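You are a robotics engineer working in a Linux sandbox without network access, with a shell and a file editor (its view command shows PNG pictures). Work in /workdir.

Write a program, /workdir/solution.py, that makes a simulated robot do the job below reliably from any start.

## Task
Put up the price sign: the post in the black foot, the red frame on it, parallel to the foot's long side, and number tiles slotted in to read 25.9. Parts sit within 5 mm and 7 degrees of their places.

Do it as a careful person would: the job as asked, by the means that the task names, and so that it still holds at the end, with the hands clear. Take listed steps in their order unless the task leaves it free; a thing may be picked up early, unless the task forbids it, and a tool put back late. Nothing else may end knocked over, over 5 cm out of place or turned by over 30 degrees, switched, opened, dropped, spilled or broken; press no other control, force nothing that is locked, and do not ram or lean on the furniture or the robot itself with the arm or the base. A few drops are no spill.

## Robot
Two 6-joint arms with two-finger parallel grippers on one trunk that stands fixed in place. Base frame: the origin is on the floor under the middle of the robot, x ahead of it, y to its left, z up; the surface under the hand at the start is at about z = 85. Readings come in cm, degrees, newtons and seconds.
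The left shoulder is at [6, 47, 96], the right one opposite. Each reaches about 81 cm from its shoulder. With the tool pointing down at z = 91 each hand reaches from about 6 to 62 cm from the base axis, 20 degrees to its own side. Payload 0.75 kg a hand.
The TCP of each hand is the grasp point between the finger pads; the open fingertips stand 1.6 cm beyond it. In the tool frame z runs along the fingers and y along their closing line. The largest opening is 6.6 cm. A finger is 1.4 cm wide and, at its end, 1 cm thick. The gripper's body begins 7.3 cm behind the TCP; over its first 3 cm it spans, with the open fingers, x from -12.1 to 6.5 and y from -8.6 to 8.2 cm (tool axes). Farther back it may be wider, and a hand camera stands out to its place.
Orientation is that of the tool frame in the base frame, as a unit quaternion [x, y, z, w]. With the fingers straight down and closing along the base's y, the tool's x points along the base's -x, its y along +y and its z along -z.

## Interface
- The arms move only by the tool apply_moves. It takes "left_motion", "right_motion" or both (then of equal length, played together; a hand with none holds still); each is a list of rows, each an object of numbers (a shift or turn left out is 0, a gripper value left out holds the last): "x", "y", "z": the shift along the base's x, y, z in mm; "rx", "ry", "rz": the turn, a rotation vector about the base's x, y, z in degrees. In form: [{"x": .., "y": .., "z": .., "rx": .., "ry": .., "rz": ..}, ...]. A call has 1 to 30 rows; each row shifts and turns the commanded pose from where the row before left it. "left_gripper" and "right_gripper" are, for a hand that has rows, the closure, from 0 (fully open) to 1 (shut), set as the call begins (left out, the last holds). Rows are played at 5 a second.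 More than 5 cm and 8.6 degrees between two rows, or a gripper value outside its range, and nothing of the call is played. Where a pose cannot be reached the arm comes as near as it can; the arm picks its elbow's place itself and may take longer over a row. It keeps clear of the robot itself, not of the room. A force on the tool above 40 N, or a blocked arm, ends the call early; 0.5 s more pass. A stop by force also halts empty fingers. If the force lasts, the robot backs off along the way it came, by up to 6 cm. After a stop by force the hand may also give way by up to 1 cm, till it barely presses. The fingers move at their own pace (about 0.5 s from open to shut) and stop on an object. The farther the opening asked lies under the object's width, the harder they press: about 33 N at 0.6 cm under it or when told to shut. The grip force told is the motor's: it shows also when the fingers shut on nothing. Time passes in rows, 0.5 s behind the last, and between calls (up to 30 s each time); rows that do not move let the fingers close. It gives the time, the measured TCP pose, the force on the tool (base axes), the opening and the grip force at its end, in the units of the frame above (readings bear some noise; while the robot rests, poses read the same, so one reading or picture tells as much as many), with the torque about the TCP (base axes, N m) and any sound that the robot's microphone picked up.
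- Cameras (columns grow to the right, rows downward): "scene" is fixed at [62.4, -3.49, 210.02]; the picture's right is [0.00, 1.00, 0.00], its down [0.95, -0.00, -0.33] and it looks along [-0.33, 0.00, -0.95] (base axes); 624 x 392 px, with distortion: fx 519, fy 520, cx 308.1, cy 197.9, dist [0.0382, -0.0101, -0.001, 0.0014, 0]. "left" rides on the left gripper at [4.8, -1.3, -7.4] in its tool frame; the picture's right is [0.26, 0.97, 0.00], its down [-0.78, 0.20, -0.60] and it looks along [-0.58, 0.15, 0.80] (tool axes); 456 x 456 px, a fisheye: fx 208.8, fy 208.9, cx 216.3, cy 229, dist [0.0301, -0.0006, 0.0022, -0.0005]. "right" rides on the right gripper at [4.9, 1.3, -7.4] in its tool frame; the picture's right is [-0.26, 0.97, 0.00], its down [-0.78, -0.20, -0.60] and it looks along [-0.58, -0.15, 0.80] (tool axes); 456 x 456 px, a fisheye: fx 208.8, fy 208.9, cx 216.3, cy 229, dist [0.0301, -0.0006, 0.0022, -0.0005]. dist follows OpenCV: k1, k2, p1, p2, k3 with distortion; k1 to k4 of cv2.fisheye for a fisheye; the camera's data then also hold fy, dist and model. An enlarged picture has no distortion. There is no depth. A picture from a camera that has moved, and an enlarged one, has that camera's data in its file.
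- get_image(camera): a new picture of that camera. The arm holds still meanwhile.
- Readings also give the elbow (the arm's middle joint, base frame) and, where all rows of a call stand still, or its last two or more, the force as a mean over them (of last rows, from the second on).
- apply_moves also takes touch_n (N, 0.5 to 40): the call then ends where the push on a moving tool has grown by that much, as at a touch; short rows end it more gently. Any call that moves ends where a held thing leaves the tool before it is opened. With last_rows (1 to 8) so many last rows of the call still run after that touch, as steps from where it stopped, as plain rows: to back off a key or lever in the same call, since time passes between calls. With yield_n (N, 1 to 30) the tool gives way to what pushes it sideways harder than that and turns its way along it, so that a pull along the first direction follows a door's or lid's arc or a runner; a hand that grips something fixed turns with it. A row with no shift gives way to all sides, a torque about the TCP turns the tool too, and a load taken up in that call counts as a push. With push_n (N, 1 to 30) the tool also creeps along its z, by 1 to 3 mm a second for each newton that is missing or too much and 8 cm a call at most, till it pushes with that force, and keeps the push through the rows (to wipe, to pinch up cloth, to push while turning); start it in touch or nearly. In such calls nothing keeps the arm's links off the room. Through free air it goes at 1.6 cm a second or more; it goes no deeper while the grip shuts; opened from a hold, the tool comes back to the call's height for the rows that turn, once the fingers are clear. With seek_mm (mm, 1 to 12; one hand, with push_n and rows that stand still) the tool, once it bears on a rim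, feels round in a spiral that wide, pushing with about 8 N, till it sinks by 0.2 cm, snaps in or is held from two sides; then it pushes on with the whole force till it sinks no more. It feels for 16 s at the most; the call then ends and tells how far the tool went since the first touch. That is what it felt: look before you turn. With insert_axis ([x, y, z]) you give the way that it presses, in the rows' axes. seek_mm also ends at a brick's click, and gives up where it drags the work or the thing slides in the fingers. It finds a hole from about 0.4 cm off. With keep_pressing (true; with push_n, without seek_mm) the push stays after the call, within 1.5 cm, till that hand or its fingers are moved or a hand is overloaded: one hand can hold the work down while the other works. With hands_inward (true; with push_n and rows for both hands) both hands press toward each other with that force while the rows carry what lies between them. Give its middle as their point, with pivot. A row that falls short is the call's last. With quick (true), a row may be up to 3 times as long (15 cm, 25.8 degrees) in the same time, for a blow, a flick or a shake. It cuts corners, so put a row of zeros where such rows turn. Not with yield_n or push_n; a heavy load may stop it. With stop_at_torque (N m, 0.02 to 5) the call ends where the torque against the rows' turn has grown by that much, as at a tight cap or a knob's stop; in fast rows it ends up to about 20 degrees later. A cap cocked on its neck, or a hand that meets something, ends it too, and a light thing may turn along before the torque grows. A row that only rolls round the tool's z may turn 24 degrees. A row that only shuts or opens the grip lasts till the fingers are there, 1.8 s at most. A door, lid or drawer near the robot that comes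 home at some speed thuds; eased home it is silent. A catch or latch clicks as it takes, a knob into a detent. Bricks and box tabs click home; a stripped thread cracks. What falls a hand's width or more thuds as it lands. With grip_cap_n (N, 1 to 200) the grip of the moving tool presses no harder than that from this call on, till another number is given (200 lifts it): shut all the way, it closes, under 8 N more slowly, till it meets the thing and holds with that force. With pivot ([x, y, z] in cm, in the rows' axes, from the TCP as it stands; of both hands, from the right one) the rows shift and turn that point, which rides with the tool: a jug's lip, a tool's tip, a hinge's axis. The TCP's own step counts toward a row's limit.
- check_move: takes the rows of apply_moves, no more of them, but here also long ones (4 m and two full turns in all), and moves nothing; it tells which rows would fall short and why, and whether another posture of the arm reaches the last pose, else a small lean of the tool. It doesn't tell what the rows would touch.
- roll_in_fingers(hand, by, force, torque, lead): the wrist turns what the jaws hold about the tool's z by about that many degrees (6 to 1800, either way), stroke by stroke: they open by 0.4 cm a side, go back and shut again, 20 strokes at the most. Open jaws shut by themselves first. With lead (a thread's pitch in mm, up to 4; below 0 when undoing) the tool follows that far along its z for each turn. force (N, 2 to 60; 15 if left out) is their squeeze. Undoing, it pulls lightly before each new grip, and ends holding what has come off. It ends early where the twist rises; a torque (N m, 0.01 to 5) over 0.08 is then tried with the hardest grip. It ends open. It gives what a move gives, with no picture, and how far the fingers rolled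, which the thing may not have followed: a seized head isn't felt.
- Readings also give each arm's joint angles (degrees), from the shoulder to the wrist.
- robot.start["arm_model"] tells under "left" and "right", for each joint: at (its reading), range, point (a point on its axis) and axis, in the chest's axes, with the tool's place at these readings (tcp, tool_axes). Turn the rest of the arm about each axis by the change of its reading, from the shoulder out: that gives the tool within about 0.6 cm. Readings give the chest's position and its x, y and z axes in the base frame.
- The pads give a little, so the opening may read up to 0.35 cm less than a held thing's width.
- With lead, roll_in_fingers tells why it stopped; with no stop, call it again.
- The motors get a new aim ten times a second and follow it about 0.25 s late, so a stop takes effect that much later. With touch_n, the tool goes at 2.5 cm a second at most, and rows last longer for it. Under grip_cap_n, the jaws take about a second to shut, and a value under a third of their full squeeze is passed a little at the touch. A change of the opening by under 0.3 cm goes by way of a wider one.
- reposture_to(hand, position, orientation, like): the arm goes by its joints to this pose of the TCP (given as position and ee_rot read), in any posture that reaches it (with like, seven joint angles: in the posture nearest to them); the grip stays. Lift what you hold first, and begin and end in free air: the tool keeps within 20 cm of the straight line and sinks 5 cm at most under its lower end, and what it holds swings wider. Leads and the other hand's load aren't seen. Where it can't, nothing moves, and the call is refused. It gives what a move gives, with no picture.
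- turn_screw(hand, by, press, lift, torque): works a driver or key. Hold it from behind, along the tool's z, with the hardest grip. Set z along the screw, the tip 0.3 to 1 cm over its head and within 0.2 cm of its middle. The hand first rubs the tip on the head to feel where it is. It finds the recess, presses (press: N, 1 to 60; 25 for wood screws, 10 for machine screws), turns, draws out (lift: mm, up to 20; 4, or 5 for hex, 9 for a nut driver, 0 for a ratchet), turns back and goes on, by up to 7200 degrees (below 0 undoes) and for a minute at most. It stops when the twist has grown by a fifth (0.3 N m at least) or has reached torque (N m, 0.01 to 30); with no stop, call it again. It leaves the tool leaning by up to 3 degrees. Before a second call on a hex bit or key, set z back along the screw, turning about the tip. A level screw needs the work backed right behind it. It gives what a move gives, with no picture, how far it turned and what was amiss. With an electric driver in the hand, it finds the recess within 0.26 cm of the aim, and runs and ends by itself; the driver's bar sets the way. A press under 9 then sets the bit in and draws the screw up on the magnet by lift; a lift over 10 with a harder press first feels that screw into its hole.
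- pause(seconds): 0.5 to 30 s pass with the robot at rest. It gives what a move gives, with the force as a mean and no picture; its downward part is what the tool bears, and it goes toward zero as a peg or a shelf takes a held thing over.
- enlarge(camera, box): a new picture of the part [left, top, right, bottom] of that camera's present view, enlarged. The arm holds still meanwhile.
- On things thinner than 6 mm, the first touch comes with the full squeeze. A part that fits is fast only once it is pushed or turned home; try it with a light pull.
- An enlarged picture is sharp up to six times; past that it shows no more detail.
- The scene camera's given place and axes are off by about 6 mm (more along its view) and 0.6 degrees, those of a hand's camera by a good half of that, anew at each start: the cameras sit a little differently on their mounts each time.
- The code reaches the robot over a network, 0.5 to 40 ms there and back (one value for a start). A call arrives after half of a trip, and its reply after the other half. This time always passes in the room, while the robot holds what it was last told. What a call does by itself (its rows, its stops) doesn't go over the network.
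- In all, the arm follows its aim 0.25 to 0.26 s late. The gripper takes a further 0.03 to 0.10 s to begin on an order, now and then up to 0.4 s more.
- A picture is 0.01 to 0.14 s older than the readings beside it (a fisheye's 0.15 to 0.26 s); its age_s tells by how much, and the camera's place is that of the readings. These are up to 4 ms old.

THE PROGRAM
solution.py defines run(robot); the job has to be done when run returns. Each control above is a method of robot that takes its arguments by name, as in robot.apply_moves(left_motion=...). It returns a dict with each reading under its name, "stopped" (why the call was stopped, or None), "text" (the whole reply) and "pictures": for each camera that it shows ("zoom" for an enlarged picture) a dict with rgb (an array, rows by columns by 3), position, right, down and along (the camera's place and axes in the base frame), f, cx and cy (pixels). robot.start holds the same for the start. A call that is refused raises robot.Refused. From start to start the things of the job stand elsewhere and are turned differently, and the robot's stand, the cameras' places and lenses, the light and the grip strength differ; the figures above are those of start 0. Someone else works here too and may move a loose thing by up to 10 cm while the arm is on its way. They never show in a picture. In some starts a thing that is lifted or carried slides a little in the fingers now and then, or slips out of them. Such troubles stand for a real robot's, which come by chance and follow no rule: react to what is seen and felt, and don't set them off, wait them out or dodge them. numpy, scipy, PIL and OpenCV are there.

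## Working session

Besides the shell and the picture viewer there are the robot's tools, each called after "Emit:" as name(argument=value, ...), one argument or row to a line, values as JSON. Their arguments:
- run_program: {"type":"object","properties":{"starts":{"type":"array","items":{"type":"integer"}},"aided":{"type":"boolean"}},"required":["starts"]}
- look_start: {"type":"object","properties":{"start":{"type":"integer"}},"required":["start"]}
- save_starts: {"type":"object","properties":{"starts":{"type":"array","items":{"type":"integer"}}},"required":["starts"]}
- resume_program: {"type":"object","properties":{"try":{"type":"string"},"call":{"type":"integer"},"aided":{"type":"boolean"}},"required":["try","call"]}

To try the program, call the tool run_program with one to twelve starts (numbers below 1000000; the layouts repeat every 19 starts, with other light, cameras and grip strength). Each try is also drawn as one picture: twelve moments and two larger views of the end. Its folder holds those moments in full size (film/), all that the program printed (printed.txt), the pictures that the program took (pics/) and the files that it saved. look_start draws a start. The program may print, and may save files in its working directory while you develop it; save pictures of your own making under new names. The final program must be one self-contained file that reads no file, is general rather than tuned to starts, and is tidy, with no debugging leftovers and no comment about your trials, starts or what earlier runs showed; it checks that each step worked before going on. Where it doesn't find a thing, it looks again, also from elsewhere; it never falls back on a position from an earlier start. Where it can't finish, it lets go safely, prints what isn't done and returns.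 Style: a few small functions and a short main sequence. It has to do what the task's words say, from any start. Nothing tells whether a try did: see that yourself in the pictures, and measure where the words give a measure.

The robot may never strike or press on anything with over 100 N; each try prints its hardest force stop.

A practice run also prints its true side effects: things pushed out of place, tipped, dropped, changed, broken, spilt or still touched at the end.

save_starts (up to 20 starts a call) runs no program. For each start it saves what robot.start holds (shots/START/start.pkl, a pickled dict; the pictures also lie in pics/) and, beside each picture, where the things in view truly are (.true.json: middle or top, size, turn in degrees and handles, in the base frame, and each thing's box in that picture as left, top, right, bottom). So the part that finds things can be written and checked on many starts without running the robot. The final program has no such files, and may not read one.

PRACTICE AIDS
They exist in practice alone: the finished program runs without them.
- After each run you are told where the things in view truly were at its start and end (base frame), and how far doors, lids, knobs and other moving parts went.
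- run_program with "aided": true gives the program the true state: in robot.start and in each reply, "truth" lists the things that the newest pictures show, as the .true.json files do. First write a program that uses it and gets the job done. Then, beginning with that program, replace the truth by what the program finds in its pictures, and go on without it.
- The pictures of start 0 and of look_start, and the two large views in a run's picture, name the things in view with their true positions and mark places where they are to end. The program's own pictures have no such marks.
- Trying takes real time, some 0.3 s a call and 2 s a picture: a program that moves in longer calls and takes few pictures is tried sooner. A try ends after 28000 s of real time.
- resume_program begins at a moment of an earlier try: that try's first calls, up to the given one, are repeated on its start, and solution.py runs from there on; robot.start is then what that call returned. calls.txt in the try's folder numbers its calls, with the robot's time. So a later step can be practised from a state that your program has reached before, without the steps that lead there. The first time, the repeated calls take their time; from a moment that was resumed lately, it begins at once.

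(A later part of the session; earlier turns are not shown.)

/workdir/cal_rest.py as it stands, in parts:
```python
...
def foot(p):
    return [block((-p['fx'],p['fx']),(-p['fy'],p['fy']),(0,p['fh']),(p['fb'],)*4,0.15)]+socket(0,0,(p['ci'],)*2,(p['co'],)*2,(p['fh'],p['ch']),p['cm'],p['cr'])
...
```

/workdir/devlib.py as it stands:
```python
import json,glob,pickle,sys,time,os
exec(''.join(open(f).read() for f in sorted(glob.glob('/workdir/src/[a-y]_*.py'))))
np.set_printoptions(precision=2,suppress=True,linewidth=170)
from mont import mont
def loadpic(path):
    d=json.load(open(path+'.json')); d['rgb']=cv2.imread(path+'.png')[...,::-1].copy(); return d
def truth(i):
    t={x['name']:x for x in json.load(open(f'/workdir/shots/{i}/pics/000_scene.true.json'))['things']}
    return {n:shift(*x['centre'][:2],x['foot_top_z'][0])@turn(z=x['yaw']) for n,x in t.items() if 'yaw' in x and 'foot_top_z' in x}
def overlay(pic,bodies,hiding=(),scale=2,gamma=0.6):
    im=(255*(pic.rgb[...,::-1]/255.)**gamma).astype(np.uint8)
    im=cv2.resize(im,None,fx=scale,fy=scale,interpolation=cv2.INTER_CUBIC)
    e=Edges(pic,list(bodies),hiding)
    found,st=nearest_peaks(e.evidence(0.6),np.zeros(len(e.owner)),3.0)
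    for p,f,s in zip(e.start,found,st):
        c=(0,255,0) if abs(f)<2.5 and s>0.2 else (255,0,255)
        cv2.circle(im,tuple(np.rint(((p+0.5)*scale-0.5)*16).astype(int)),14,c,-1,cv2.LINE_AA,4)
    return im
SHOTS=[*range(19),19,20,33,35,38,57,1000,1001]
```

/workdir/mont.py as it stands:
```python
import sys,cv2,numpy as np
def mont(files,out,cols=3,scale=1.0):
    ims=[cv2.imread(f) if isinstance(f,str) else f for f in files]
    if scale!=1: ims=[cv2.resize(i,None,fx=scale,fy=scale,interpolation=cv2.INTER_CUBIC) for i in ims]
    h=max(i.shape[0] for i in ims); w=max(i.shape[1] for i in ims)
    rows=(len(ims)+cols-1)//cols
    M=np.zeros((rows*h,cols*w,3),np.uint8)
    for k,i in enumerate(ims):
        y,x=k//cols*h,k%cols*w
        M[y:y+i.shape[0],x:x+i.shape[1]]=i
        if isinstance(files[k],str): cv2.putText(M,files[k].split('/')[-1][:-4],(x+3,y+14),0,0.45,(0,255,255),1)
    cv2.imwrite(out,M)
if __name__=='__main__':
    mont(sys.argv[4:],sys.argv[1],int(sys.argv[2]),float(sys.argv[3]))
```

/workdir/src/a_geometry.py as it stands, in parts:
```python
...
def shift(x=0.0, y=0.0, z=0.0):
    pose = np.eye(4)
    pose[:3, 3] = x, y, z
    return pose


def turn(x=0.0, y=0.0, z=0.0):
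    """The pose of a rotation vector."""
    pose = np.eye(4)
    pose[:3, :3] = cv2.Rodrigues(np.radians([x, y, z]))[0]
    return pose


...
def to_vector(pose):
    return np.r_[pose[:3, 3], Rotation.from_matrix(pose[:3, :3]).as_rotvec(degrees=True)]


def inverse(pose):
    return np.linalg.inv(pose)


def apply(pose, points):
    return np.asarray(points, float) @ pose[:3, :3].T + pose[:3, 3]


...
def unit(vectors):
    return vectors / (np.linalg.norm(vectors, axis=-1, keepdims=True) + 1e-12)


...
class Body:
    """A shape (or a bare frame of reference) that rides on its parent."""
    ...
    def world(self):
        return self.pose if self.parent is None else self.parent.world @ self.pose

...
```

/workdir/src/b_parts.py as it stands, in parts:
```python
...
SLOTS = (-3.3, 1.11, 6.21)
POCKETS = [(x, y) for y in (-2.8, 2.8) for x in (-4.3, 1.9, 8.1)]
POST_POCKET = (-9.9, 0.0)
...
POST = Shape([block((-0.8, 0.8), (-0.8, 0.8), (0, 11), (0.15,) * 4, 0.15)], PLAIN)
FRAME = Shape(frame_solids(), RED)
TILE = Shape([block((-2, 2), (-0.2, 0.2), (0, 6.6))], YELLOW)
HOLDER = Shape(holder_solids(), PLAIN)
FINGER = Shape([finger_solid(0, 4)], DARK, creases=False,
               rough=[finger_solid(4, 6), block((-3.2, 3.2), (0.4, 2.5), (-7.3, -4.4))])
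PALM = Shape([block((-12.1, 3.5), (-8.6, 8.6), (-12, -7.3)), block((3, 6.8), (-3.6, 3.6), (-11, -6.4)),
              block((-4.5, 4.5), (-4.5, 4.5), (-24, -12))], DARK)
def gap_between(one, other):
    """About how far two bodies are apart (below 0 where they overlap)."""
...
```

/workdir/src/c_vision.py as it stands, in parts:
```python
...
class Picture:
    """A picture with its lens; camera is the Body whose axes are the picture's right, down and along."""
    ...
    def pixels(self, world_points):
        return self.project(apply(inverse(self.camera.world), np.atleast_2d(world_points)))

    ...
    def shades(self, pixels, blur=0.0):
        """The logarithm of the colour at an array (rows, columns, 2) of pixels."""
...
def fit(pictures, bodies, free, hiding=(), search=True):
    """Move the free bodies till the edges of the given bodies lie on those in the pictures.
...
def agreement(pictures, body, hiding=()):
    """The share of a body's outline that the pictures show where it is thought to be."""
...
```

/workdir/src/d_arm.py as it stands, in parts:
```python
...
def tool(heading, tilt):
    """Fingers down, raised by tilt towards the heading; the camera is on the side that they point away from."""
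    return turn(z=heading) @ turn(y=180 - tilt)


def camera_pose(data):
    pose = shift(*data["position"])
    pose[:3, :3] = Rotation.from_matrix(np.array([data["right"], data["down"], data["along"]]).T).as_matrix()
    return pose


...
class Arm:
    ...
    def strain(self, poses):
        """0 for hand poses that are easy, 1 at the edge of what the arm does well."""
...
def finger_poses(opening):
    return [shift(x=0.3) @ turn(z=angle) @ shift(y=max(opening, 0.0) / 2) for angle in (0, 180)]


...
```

View /workdir/tmp/m.png

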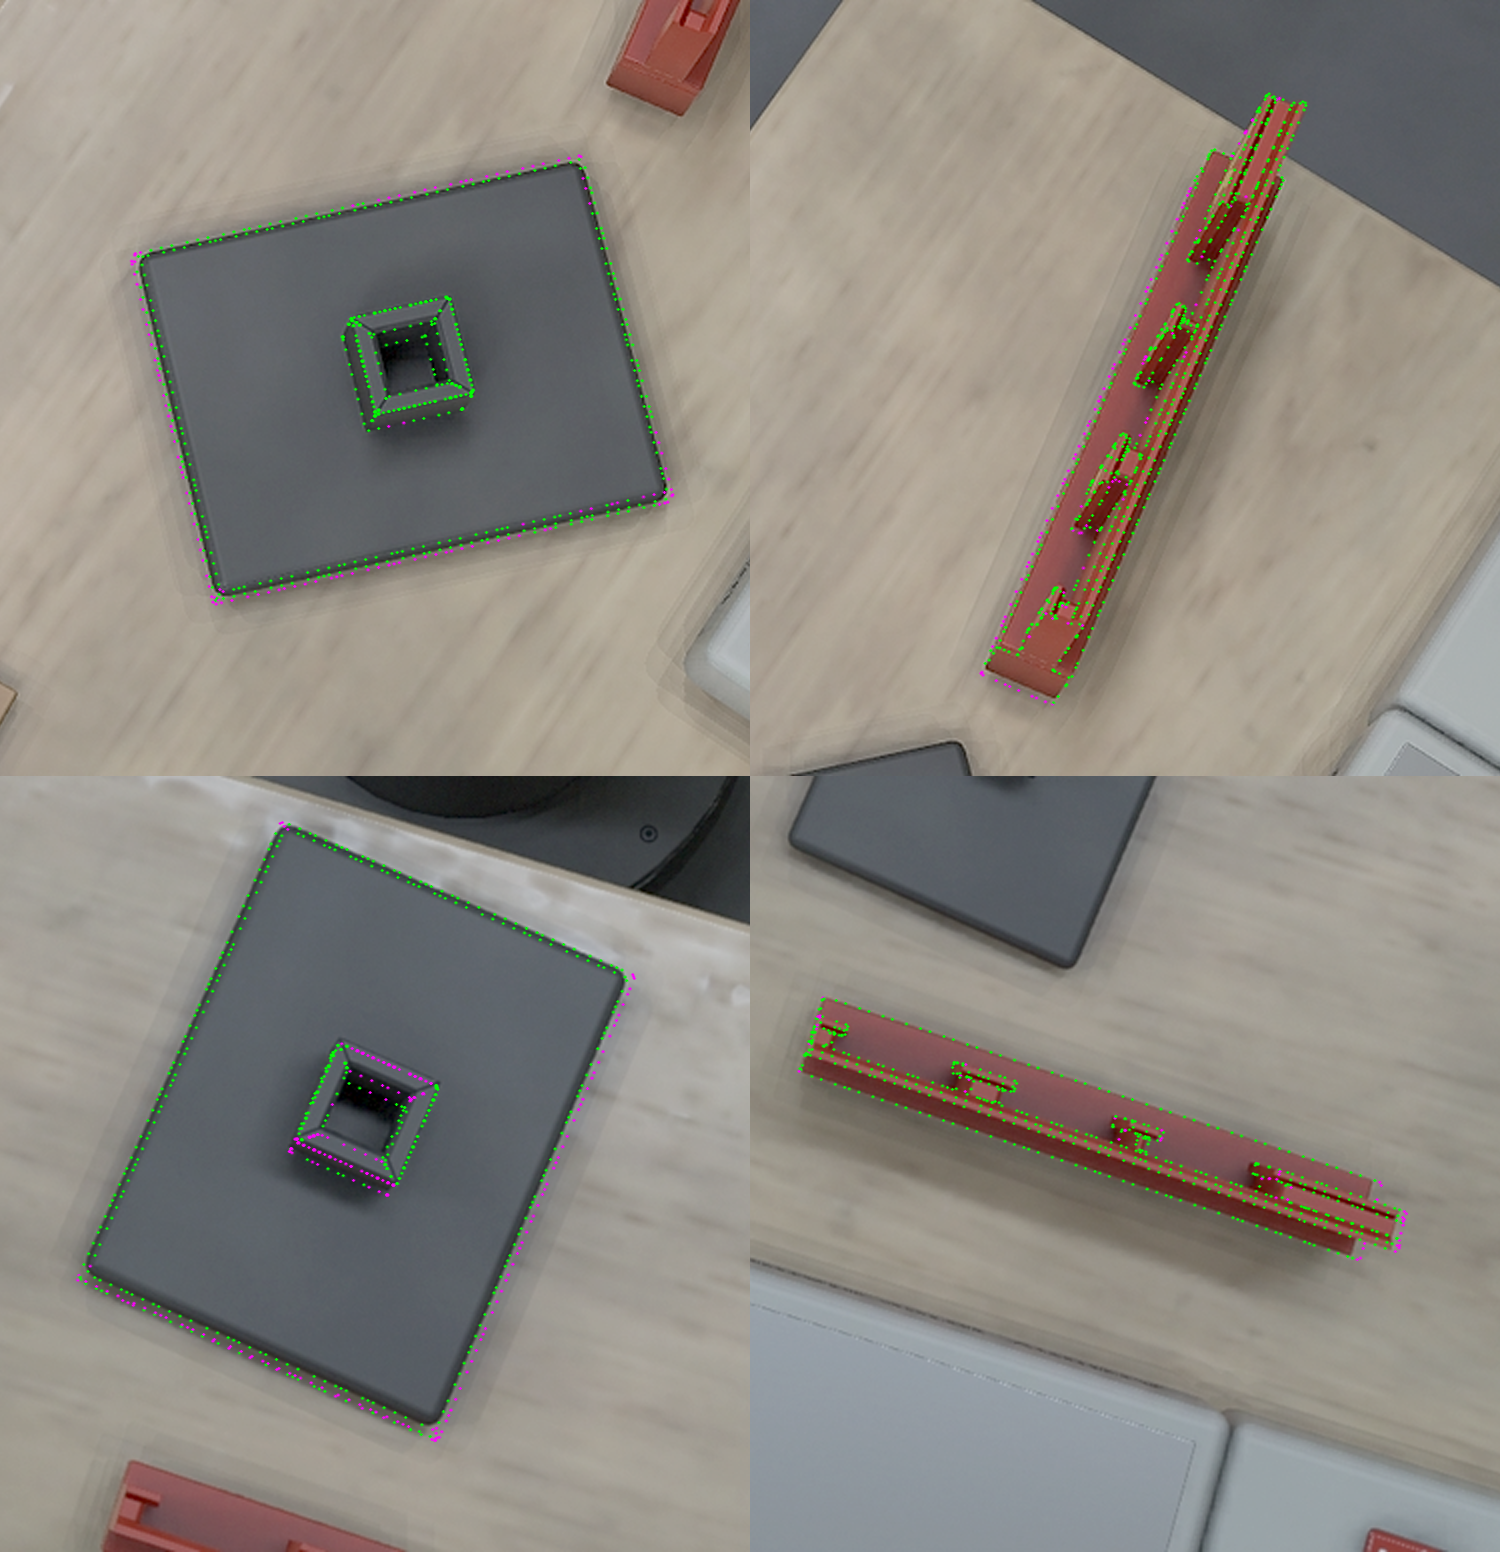

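```bash
cd /workdir && cat > t2.py <<'E'
from devlib import *
ims=[];faces=[]
for i in (1,2,3,5,7,8,9,10,11):
    D=pickle.load(open(f'runs/013_start{i}/d.pkl','rb'))
    holder=Body('h',HOLDER,pose=D['P']['tile holder'])
    tiles=[Body('t',TILE,holder,shift(x,y,0.6)) for x,y in POCKETS]; post=Body('p',POST,holder,shift(*POST_POCKET,0.6))
    rd=Body('r',pose=D['reading']); hand=Body('hand',PALM,rd); cam=Body('c',None,hand,D['mount'])
    fing=[Body('f',FINGER,hand,p) for p in finger_poses(6.6)]
    bs=[holder,post,*tiles]; w=Picture(D['hand'],cam); z=Picture(D['handzoom'],cam); t0=time.time()
    fit([w],bs,{hand:[1.2,1.2,1.2,3,3,4]},fing); a1=agreement([w],holder,bs+fing); v1=to_vector(hand.pose)
    fit([w,z],bs,{hand:[.3,.3,.3,1,1,1]},fing,search=False)
    print(i,v1,to_vector(hand.pose),'%.2f %.2f'%(a1,agreement([w,z],holder,bs+fing)),['%.2f'%agreement([w,z],t,bs+fing) for t in (post,*tiles)],'%.1fs'%(time.time()-t0))
    X,Z=np.meshgrid(np.linspace(-2,2,41),np.linspace(6.6,1.8,49))
    row=[]
    for t in tiles:
        px=z.pixels(apply(t.world,np.c_[X.ravel(),np.full(X.size,-0.2),Z.ravel()])).reshape(*X.shape,2)
        row.append(np.exp(z.shades(px))-8)
    faces.append(row); ims.append(np.clip(np.hstack(row)[...,::-1]*1.4,0,255).astype(np.uint8))
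pickle.dump(faces,open('tmp/faces.pkl','wb'))
mont(ims,'tmp/m.png',3,2.0)
E
python t2.py
```

```text
1 [-0.43 -0.63  0.06  1.3  -0.88 -3.24] [-0.39 -0.58  0.19  1.4  -0.99 -3.22] 0.80 0.65 ['0.94', '0.72', '0.83', '0.87', '0.87', '0.80', '0.73'] 0.9s
2 [-0.28  0.31 -0.68  0.61  0.24 -2.96] [-0.27  0.32 -0.58  0.7   0.31 -2.97] 0.94 0.95 ['0.93', '0.73', '0.62', '0.89', '0.91', '0.92', '0.87'] 0.8s
3 [-1.    0.13  0.37  3.04 -4.49 -9.04] [-0.97  0.2   0.44  3.31 -4.52 -9.07] 0.90 0.67 ['0.89', '0.71', '0.66', '0.95', '0.95', '0.91', '0.88'] 0.8s
5 [ 0.1   0.48 -0.14 -1.34  0.13  1.97] [ 0.38  0.43  0.05 -1.47 -0.74  1.94] 0.94 0.84 ['0.91', '0.90', '0.83', '0.93', '0.92', '0.88', '0.81'] 0.8s
7 [-0.24  1.13 -0.51 -2.53 -2.81 -0.17] [-0.2   1.19 -0.34 -2.36 -2.88 -0.21] 0.86 0.68 ['0.95', '0.80', '0.64', '0.85', '0.97', '0.88', '0.81'] 0.8s
8 [-0.52 -0.14 -0.24  0.8  -1.28 -4.35] [-0.5  -0.1  -0.09  0.95 -1.31 -4.34] 0.86 0.59 ['0.86', '0.78', '0.76', '0.87', '0.90', '0.84', '0.73'] 1.0s
9 [ 0.54  0.34 -0.49  0.72 -1.29 -2.52] [ 0.55  0.41 -0.33  0.9  -1.27 -2.51] 0.89 0.58 ['0.90', '0.72', '0.71', '0.87', '0.89', '0.89', '0.85'] 0.8s
10 [ 0.89  0.97 -0.64 -2.75  0.49  1.18] [ 0.91  0.94 -0.58 -2.83  0.53  1.18] 0.88 0.90 ['0.97', '0.94', '0.81', '0.98', '0.85', '0.88', '0.85'] 0.8s
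11 [-0.39  0.8  -0.62 -1.29 -3.82 -6.18] [-0.37  0.8  -0.53 -1.26 -3.83 -6.19] 0.87 0.85 ['0.94', '0.69', '0.54', '0.85', '0.96', '0.92', '0.82'] 0.8s
```

View /workdir/tmp/m.png

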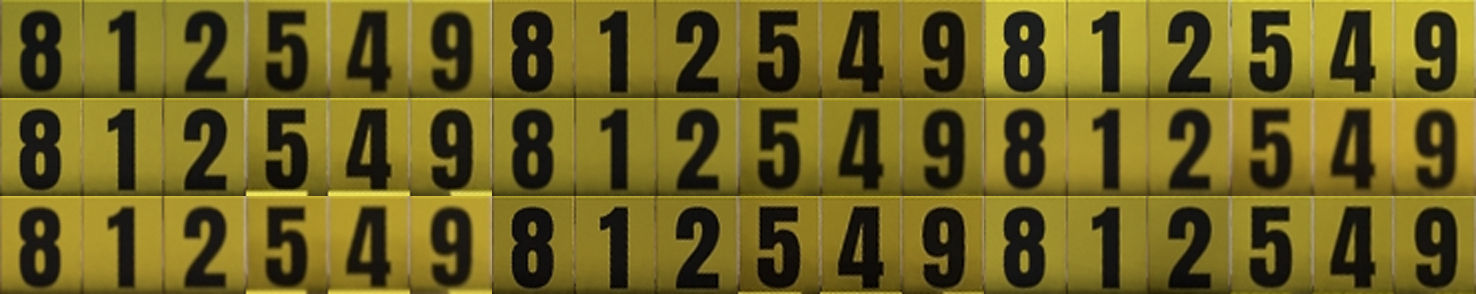

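```bash
cd /workdir && cat > t3.py <<'E'
from devlib import *
ims=[]
for i in (8,9):
    D=pickle.load(open(f'runs/013_start{i}/d.pkl','rb'))
    holder=Body('h',HOLDER,pose=D['P']['tile holder'])
    tiles=[Body('t',TILE,holder,shift(x,y,0.6)) for x,y in POCKETS]; post=Body('p',POST,holder,shift(*POST_POCKET,0.6))
    rd=Body('r',pose=D['reading']); hand=Body('hand',PALM,rd); cam=Body('c',None,hand,D['mount'])
    fing=[Body('f',FINGER,hand,p) for p in finger_poses(6.6)]
    bs=[holder,post,*tiles]; w=Picture(D['hand'],cam); z=Picture(D['handzoom'],cam); t0=time.time()
    print(to_vector(inverse(camera_pose(D['hand']))@camera_pose(D['handzoom'])),to_vector(inverse(cam.world)@camera_pose(D['hand'])),z.focal,z.centre)
    fit([w],bs,{hand:[1.2,1.2,1.2,3,3,4]},fing)
    fit([w,z],bs,{hand:[.3,.3,.3,1,1,1]},fing,search=False)
    ims.append(overlay(z,bs,fing,scale=3)[300:1150])
mont(ims,'tmp/m.png',1)
faces=np.array(pickle.load(open('tmp/faces.pkl','rb')))
g=np.log(8+faces[...,:2].mean(-1)); g=(g-g.mean((2,3),keepdims=True))/g.std((2,3),keepdims=True)
m=g.mean(0)
for k in (2,3,5):
    s=cv2.resize(m[k][4:46,8:33].astype(np.float32),(8,14),interpolation=cv2.INTER_AREA)
    print('\n'.join(''.join('#' if v<-0.6 else '.' for v in r) for r in s)); print()
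E
python t3.py
```

```text
[-0. -0.  0.  0. -0.  0.] [ 0.02  0.04 -0.   -0.04  0.09 -0.1 ] [284.9 284.9] [200.  437.8]
[ 0.  0.  0.  0. -0. -0.] [-0.02 -0.02 -0.02 -0.05 -0.08 -0.02] [278.7 278.7] [200.1 438.2]
........
..####..
.######.
.##..##.
.##..##.
.##..##.
....###.
....##..
...###..
..###...
..##....
.###....
.######.
.######.

........
.######.
.######.
.##.....
.##.....
.######.
.##.###.
.....##.
.....##.
.##..##.
.##..##.
.######.
.######.
..####..

........
..####..
.######.
.##..##.
.##..##.
.##..##.
.###.##.
.######.
..##.##.
.....##.
.##..##.
.###.##.
.######.
..####..
```

View /workdir/tmp/m.png

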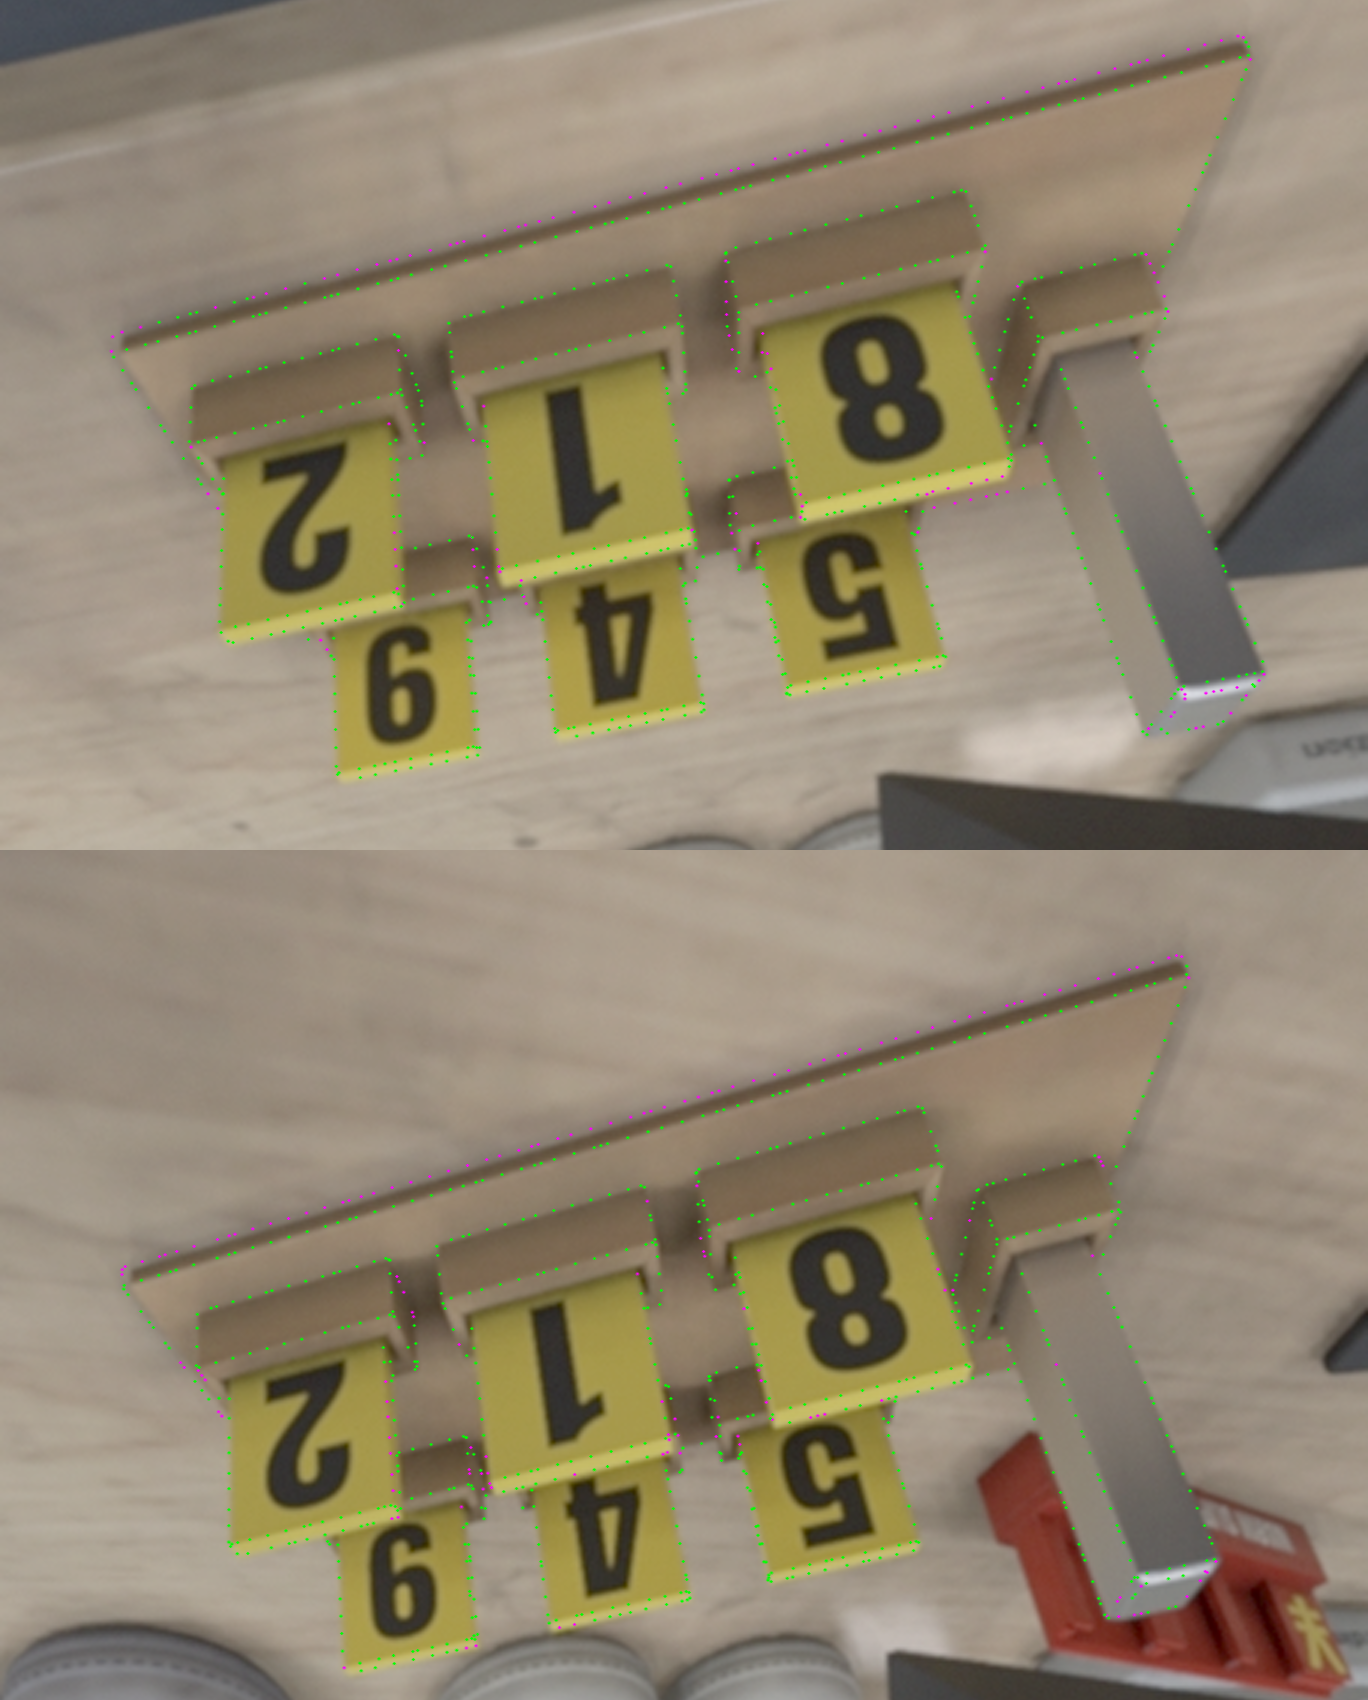

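```bash
cd /workdir && cat > t_plan.py <<'E'
from devlib import *
class FakeArm(Arm):
    def __init__(s,side):
        s.side=side; s.shoulder=np.array([6.0, 47.0 if side == "left" else -47.0, 96.0]); s.hand=Body('hand',PALM)
def pinch(x,y,z,heading,tilt): return shift(x,y,z)@tool(heading,tilt)@shift(-0.3,0,-0.9)
def clearance(pose,opening,obst):
    hand=Body('h',PALM,pose=pose); bs=[hand]+[Body('f',FINGER,hand,p) for p in finger_poses(opening)]
    return [min(gap_between(b,o) for o in obst) for b in bs[:2]]
holder=Body('h',HOLDER); tiles=[Body('t',TILE,holder,shift(x,y,0.6)) for x,y in POCKETS]
frame=Body('f',FRAME); ft=[Body('t',TILE,frame,shift(x,0,3)) for x in SLOTS]
if __name__=='__main__':
  for name,t,ob in [('2',tiles[2],tiles+[holder]),('5',tiles[3],tiles+[holder]),('5 no 9',tiles[3],tiles[:5]+[holder]),('9',tiles[5],tiles+[holder]),('s0',ft[0],[frame]),('s1',ft[1],[frame]),('s2',ft[2],[frame]),('s1+',ft[1],[frame]+ft)]:
    for h,dx in ((180,0.8),(0,-0.8)):
        print(name,h,' '.join('%d:%.1f/%.2f'%(th,*clearance(t.world@pinch(dx,0,5.7,h,th),0.4,[o for o in ob if o is not t])) for th in (20,30,35,40,45,50,55,60)))
  for x in (-7.1,-1.1,3.66,8.3):
    for h in (0,180):
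        print('frame',x,h,' '.join('%d:%.1f/%.2f'%(th,*clearance(pinch(x,0.025,6.3,h,th),1.15,[frame])) for th in (10,20,25,30,35,40,50,60,70)))
E
python t_plan.py
```

```text
2 180 20:6.0/2.56 30:4.8/2.37 35:4.9/2.32 40:4.9/2.38 45:4.8/2.38 50:4.8/2.37 55:4.9/2.40 60:4.9/2.52
2 0 20:2.9/1.08 30:1.6/0.75 35:1.0/0.52 40:0.4/0.35 45:-0.2/0.26 50:-0.8/0.26 55:-1.4/0.26 60:-1.9/0.25
5 180 20:2.9/1.08 30:1.6/0.75 35:1.0/0.52 40:0.4/0.35 45:-0.2/0.26 50:-0.8/0.26 55:-1.4/0.26 60:-1.9/0.25
5 0 20:6.0/2.51 30:4.8/2.45 35:4.9/2.35 40:4.9/2.28 45:4.5/2.36 50:3.6/2.42 55:3.2/2.44 60:2.9/2.51
5 no 9 180 20:2.9/1.08 30:1.8/0.75 35:1.8/0.52 40:1.8/0.35 45:1.4/0.26 50:1.1/0.26 55:0.7/0.26 60:0.4/0.25
5 no 9 0 20:6.0/2.51 30:4.8/2.45 35:4.9/2.35 40:4.9/2.28 45:4.5/2.36 50:3.6/2.42 55:3.2/2.44 60:2.9/2.51
9 180 20:6.0/2.56 30:4.8/2.37 35:4.9/2.32 40:4.9/2.38 45:4.8/2.38 50:4.8/2.37 55:4.9/2.40 60:4.9/2.52
9 0 20:2.9/1.08 30:1.6/0.75 35:1.0/0.52 40:0.4/0.35 45:-0.2/0.26 50:-0.8/0.26 55:-1.4/0.26 60:-1.9/0.25
s0 180 20:4.4/0.46 30:3.0/0.41 35:2.4/0.42 40:1.7/0.42 45:1.2/0.40 50:0.6/0.41 55:-0.1/0.42 60:-0.7/0.42
s0 0 20:6.6/0.21 30:4.3/0.19 35:4.0/0.17 40:3.7/0.20 45:3.4/0.20 50:3.1/0.21 55:3.0/0.23 60:3.0/0.24
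s1 180 20:5.6/0.44 30:4.1/0.41 35:3.3/0.42 40:2.8/0.42 45:2.9/0.41 50:2.7/0.41 55:2.2/0.42 60:1.8/0.43
s1 0 20:5.1/0.21 30:3.6/0.20 35:2.9/0.19 40:2.2/0.18 45:1.6/0.20 50:0.7/0.21 55:0.4/0.23 60:-0.1/0.24
s2 180 20:7.6/0.41 30:7.3/0.41 35:7.1/0.41 40:6.9/0.42 45:6.7/0.42 50:6.6/0.42 55:6.4/0.41 60:6.2/0.41
s2 0 20:4.5/0.21 30:3.0/0.18 35:2.4/0.20 40:1.8/0.20 45:1.2/0.20 50:0.5/0.21 55:-0.0/0.22 60:-0.7/0.24
s1+ 180 20:3.7/0.44 30:3.0/0.19 35:2.9/0.18 40:2.6/0.18 45:2.2/0.18 50:1.7/0.18 55:1.2/0.18 60:1.4/0.18
s1+ 0 20:3.7/0.15 30:3.4/0.15 35:2.9/0.13 40:2.2/0.14 45:1.6/0.14 50:0.7/0.13 55:0.4/0.14 60:-0.1/0.14
frame -7.1 0 10:4.9/0.00 20:4.3/0.00 25:4.1/0.00 30:4.3/0.00 35:4.7/-0.00 40:5.1/0.00 50:5.1/-0.00 60:5.1/0.00 70:6.1/0.00
frame -7.1 180 10:4.0/-0.00 20:2.6/-0.00 25:1.9/-0.00 30:1.2/-0.00 35:0.7/-0.00 40:0.0/-0.00 50:-1.1/-0.00 60:-1.9/-0.00 70:-1.9/-0.00
frame -1.1 0 10:4.6/0.00 20:3.2/0.00 25:2.5/0.00 30:1.7/0.00 35:1.7/-0.00 40:1.3/0.00 50:0.5/-0.00 60:0.0/0.00 70:0.1/0.00
frame -1.1 180 10:4.2/-0.00 20:2.6/-0.00 25:1.9/-0.00 30:1.3/-0.00 35:0.7/-0.00 40:0.0/-0.00 50:-1.2/-0.00 60:-1.6/-0.00 70:-1.7/0.01
frame 3.66 0 10:4.0/0.00 20:2.6/0.00 25:1.9/0.00 30:1.2/0.00 35:0.6/-0.00 40:0.0/0.00 50:-1.1/-0.00 60:-1.9/0.00 70:-1.2/0.00
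frame 3.66 180 10:4.7/-0.00 20:3.4/-0.00 25:3.0/-0.00 30:3.0/-0.00 35:3.0/-0.00 40:2.5/-0.00 50:2.2/-0.00 60:2.1/-0.00 70:2.1/-0.00
frame 8.3 0 10:4.1/0.00 20:2.6/0.00 25:1.9/0.00 30:1.2/0.00 35:0.7/-0.00 40:0.0/0.00 50:-1.2/-0.00 60:-1.8/0.00 70:-1.6/0.00
frame 8.3 180 10:5.1/-0.00 20:4.5/-0.00 25:5.0/-0.00 30:5.5/-0.00 35:5.9/-0.00 40:6.3/-0.00 50:6.8/-0.00 60:7.2/0.00 70:7.3/0.01
```

```bash
cd /workdir && cat > t_plan2.py <<'E'
from t_plan import *
ARMS=[FakeArm('left'),FakeArm('right')]
def G(spec): return np.array([pinch(x,y,z,h,t) for x,y,z,h,tm in spec for t in range(0,tm+1,5)]),[(x,h,t) for x,y,z,h,tm in spec for t in range(0,tm+1,5)]
GT={'2':G([(0.8,0,5.7,180,50),(-0.8,0,5.7,0,40)]),'5':G([(0.8,0,5.7,180,40),(-0.8,0,5.7,0,50)]),'9':G([(0.8,0,5.7,180,60),(-0.8,0,5.7,0,40)])}
GF=G([(-7.1,0,6.3,0,70),(-7.1,0,6.3,180,35),(-1.1,0,6.3,0,45),(-1.1,0,6.3,180,35),(3.66,0,6.3,0,35),(3.66,0,6.3,180,60),(8.3,0,6.3,180,70)])
GP=G([(0,0,9.6,h,70) for h in (0,90,180,270)])
def best(g,start,seats,up0,up1):
    b=(9,)
    for a in ARMS:
        s0=np.maximum(a.strain(start@g[0]),a.strain(shift(z=up0)@start@g[0]))
        for seat in seats:
            s=np.max([s0,a.strain(seat@g[0]),a.strain(shift(z=up1)@seat@g[0])],axis=0); k=s.argmin()
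            if s[k]<b[0]: b=(round(float(s[k]),2),a.side[0],*g[1][k])
    return b
def cost(T,foot):
    fr=foot@shift(z=9.9)
    t=[best(GT[d],T[f'number {n} tile'],[fr@shift(x,0,3)],4,6) for d,n,x in zip('259',('two','five','nine'),SLOTS)]
    return max(t),best(GF,T['price frame'],[fr],4,4),best(GF,T['price frame']@turn(z=180),[fr],4,4)
if __name__=='__main__':
  for i in range(19):
    T=truth(i); f=T['sign foot']
    print(i,'post',best(GP,T['sign post'],[f@shift(z=1.2)@turn(z=a) for a in (0,90,180,270)],4,5))
    for face in (0,180):
        print('   ',face,*cost(T,f@turn(z=face)),end='')
        d=unit(np.array([6,-47])-f[:2,3]); c=[]
        for mv in ((0,0),4.5*d,(-4.5,0)):
            for a in (-28,-14,0,14,28):
                t,fr,fl=cost(T,shift(*mv)@f@turn(z=face+a)); c.append((max(t[0],fr[0]),max(t[0],fl[0]),tuple(np.round(mv).astype(int).tolist()),a))
        print('  || moved',min(c)[::2],min(c)[3],'flip',min(x[1] for x in c))
E
python t_plan2.py | tr -d "(),'"
```

```text
0 post 0.0 r 0 180 45
    0 0.89 r -0.8 0 40 0.39 l 8.3 180 5 0.0 l 3.66 180 30  || moved 0.46 -2 -4 -14 flip 0.37
    180 0.34 r 0.8 180 40 0.0 l -7.1 0 25 0.4 l -7.1 0 10  || moved 0.0 -2 -4 -14 flip 0.33
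1 post 0.05 r 0 90 35
    0 0.84 r -0.8 0 40 1.43 l -1.1 180 35 0.93 r -7.1 0 50  || moved 0.64 -4 0 28 flip 0.46
    180 0.49 r 0.8 180 45 0.84 r 8.3 180 50 1.33 l -1.1 0 45  || moved 0.43 -3 -4 28 flip 0.65
2 post 0.0 r 0 180 45
    0 1.02 r -0.8 0 40 1.18 l -7.1 180 35 0.36 l 8.3 180 25  || moved 1.0 -4 0 14 flip 0.6
    180 0.48 r 0.8 180 40 0.37 l -7.1 0 30 1.06 l -7.1 180 0  || moved 0.2 -4 0 0 flip 0.73
3 post 0.0 r 0 180 25
    0 0.0 r 0.8 180 45 1.35 r -7.1 0 0 0.0 r 3.66 180 55  || moved 0.84 -3 -4 -28 flip 0.0
    180 0.25 r -0.8 0 40 0.03 r -7.1 0 40 1.35 r 3.66 180 10  || moved 0.07 -3 -4 28 flip 0.86
4 post 0.0 r 0 90 35
    0 1.32 r -0.8 0 40 0.02 l -7.1 0 40 0.27 l -1.1 0 40  || moved 0.72 -2 -4 14 flip 0.72
    180 1.27 r 0.8 180 40 0.32 l 3.66 180 35 0.0 l 3.66 180 45  || moved 0.69 -2 -4 14 flip 0.51
5 post 0.0 r 0 180 25
    0 0.68 r 0.8 180 40 0.35 r 3.66 180 45 0.37 l 3.66 180 50  || moved 0.11 0 0 28 flip 0.59
    180 0.8 r -0.8 0 40 0.42 l -7.1 0 40 0.37 r -1.1 0 45  || moved 0.66 -2 -4 -14 flip 0.26
6 post 0.34 l 0 0 40
    0 1.51 r -0.8 0 40 0.45 l 3.66 180 25 0.84 l 3.66 0 0  || moved 1.06 -2 -4 -14 flip 1.06
    180 0.84 r 0.8 180 50 0.71 l -7.1 180 0 0.45 l -7.1 0 20  || moved 0.62 -4 0 -14 flip 0.5
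7 post 0.03 r 0 180 35
    0 1.67 r -0.8 0 50 0.3 l -7.1 0 50 1.38 l 3.66 180 5  || moved 0.64 -2 -4 -28 flip 0.84
    180 1.66 r -0.8 0 50 1.41 l -7.1 180 5 0.24 l 3.66 180 60  || moved 0.65 -2 -4 28 flip 0.65
8 post 0.07 l 0 0 70
    0 1.83 r -0.8 0 40 0.37 l 8.3 180 55 1.15 l -7.1 180 35  || moved 1.26 -3 -4 -28 flip 1.3
    180 1.26 r 0.8 180 50 1.15 l 3.66 0 30 0.39 l -7.1 0 60  || moved 0.96 -4 0 0 flip 0.66
9 post 0.0 r 0 180 60
    0 0.84 r 0.8 180 50 0.0 l -7.1 0 50 1.03 l -1.1 180 15  || moved 0.23 -2 -4 -14 flip 0.88
    180 1.37 r -0.8 0 40 1.02 l -1.1 0 10 0.0 l 8.3 180 50  || moved 1.04 -4 0 -28 flip 0.78
10 post 0.16 r 0 180 35
    0 1.78 r 0.8 180 50 0.47 l -1.1 180 30 0.0 l 3.66 180 35  || moved 0.82 -2 -4 28 flip 0.82
    180 1.79 r -0.8 0 40 0.0 l -7.1 0 25 0.47 l -1.1 0 25  || moved 0.72 -2 -4 -28 flip 0.72
11 post 0.0 r 0 180 45
    0 1.12 r -0.8 0 30 0.8 l 8.3 180 35 1.78 l -1.1 180 30  || moved 0.91 -4 0 -28 flip 1.57
    180 0.78 r 0.8 180 40 1.71 l -1.1 0 25 0.89 l -7.1 0 35  || moved 1.52 -4 0 28 flip 0.59
12 post 0.0 r 0 90 60
    0 0.14 r 0.8 180 40 0.48 r 8.3 180 70 0.3 l -7.1 0 70  || moved 0.48 -4 0 0 flip 0.14
    180 1.0 r -0.8 0 20 0.25 l 8.3 180 70 0.51 r -7.1 0 70  || moved 0.86 -3 -3 0 flip 0.86
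13 post 0.15 l 0 0 45
    0 1.59 r 0.8 180 40 0.95 l 3.66 0 0 0.33 l 8.3 180 20  || moved 0.89 -4 0 28 flip 0.8
    180 1.73 r -0.8 0 40 0.29 l -7.1 0 20 0.73 l -7.1 180 0  || moved 1.03 -2 -4 28 flip 1.12
14 post 0.61 l 0 90 70
    0 2.78 l -0.8 0 15 0.0 l 3.66 180 35 0.77 l -1.1 180 30  || moved 1.75 -3 -4 28 flip 1.75
    180 2.55 l -0.8 0 40 0.66 l 3.66 0 35 0.0 l -7.1 0 30  || moved 2.08 -3 -4 -28 flip 2.08
15 post 0.13 r 0 180 45
    0 1.53 r 0.8 180 40 0.53 l 3.66 180 40 0.36 l 3.66 180 45  || moved 0.66 -3 -4 28 flip 0.71
    180 1.68 r -0.8 0 40 0.4 l -1.1 0 45 0.45 l -1.1 0 45  || moved 0.97 -3 -4 28 flip 0.92
16 post 0.36 r 0 90 50
    0 1.6 r -0.8 0 40 1.07 r -7.1 0 70 1.96 l -1.1 0 45  || moved 1.16 -3 -3 28 flip 1.3
    180 0.95 r 0.8 180 50 1.87 l 3.66 180 60 0.98 r 8.3 180 70  || moved 1.07 -4 0 28 flip 0.91
17 post 0.0 r 0 90 45
    0 1.44 r -0.8 0 30 0.73 l -1.1 0 35 0.15 l -7.1 0 45  || moved 1.06 -4 0 28 flip 1.0
    180 1.1 r 0.8 180 40 0.05 l 3.66 180 55 0.73 l -1.1 180 35  || moved 0.64 -4 0 14 flip 0.8
18 post 0.0 r 0 180 50
    0 0.92 r 0.8 180 40 0.19 l 3.66 180 60 0.55 l 3.66 180 40  || moved 0.53 -2 -4 0 flip 0.77
    180 1.21 r -0.8 0 40 0.57 l -1.1 0 45 0.3 l -7.1 0 50  || moved 0.81 -2 -4 0 flip 0.78
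```

```bash
cd /workdir && cat >> src/e_find.py <<'E'


DIGITS = {"2": "00 3c 7e 66 66 66 0e 0c 1c 38 30 70 7e 7e",  # rows of eight dots
          "5": "00 7e 7e 60 60 7e 6e 06 06 66 66 7e 7e 3c",
          "9": "00 3c 7e 66 66 66 76 7e 36 06 66 76 7e 3c"}


def front_patch(picture, body, x, y, z, size):
    """The logarithmic colours on a rectangle of a body's front, as seen from the front."""
    xs, zs = np.meshgrid(np.linspace(*x, size[0]), np.linspace(*z[::-1], size[1]))
    pixels = picture.pixels(apply(body.world, np.c_[xs.ravel(), np.full(xs.size, y), zs.ravel()]))
    return picture.shades(pixels.reshape(*xs.shape, 2))


def resemblance(picture, tile, digit):
    """How well the front of a tile matches a digit, up to 1."""
    dots = np.unpackbits(np.frombuffer(bytes.fromhex(DIGITS[digit]), np.uint8)).reshape(-1, 8)
    pattern = cv2.resize(dots.astype(np.float32), (25, 42))
    ink = -front_patch(picture, tile, (-1.5, 1.5), -0.2, (1.8, 6.5), (31, 48))[..., :2].mean(axis=2)
    return cv2.matchTemplate(ink, pattern, cv2.TM_CCOEFF_NORMED).max()


def yen_share(picture, frame):
    """The share of yellow on the frame's panel for the currency sign."""
    red, green, blue = np.moveaxis(front_patch(picture, frame, (-8.4, -5.6), -0.55, (3.4, 7.2), (20, 28)), -1, 0)
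    return np.mean((green - blue > 0.45) & (red - green < 0.45))
E
cat > t3.py <<'E'
from devlib import *
for i in (1,2,3,5,7,8,9,10,11):
    D=pickle.load(open(f'runs/013_start{i}/d.pkl','rb'))
    holder=Body('h',HOLDER,pose=D['P']['tile holder'])
    tiles=[Body('t',TILE,holder,shift(x,y,0.6)) for x,y in POCKETS]; post=Body('p',POST,holder,shift(*POST_POCKET,0.6))
    rd=Body('r',pose=D['reading']); hand=Body('hand',PALM,rd); cam=Body('c',None,hand,D['mount'])
    fing=[Body('f',FINGER,hand,p) for p in finger_poses(6.6)]
    bs=[holder,post,*tiles]; w=Picture(D['hand'],cam); z=Picture(D['handzoom'],cam); t0=time.time()
    fit([w],bs,{hand:[1.2,1.2,1.2,3,3,4]},fing)
    fit([w,z],bs,{hand:[.3,.3,.3,1,1,1]},fing,search=False)
    print(*[np.array([resemblance(z,t,d) for t in tiles]) for d in '259'])
E
python t3.py
```

```text
[0.59 0.4  0.95 0.47 0.37 0.58] [0.74 0.38 0.49 0.92 0.51 0.7 ] [0.86 0.41 0.57 0.76 0.55 0.94]
[0.58 0.42 0.93 0.45 0.37 0.57] [0.72 0.37 0.49 0.89 0.5  0.68] [0.83 0.39 0.56 0.73 0.54 0.92]
[0.58 0.42 0.92 0.45 0.37 0.57] [0.72 0.37 0.48 0.89 0.51 0.68] [0.83 0.39 0.55 0.73 0.54 0.91]
[0.59 0.41 0.93 0.46 0.37 0.57] [0.72 0.37 0.49 0.89 0.51 0.68] [0.84 0.39 0.56 0.73 0.54 0.93]
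[0.57 0.4  0.95 0.47 0.37 0.57] [0.74 0.38 0.49 0.92 0.5  0.69] [0.86 0.41 0.57 0.76 0.55 0.93]
[0.58 0.4  0.95 0.47 0.37 0.58] [0.74 0.38 0.49 0.93 0.51 0.71] [0.86 0.42 0.57 0.76 0.55 0.94]
[0.59 0.4  0.96 0.46 0.35 0.58] [0.73 0.38 0.5  0.92 0.51 0.7 ] [0.86 0.4  0.58 0.76 0.54 0.95]
[0.57 0.43 0.9  0.44 0.37 0.55] [0.71 0.37 0.47 0.85 0.49 0.66] [0.81 0.38 0.54 0.7  0.53 0.89]
[0.58 0.42 0.93 0.46 0.37 0.57] [0.72 0.37 0.49 0.9  0.5  0.67] [0.83 0.4  0.55 0.74 0.54 0.91]
```

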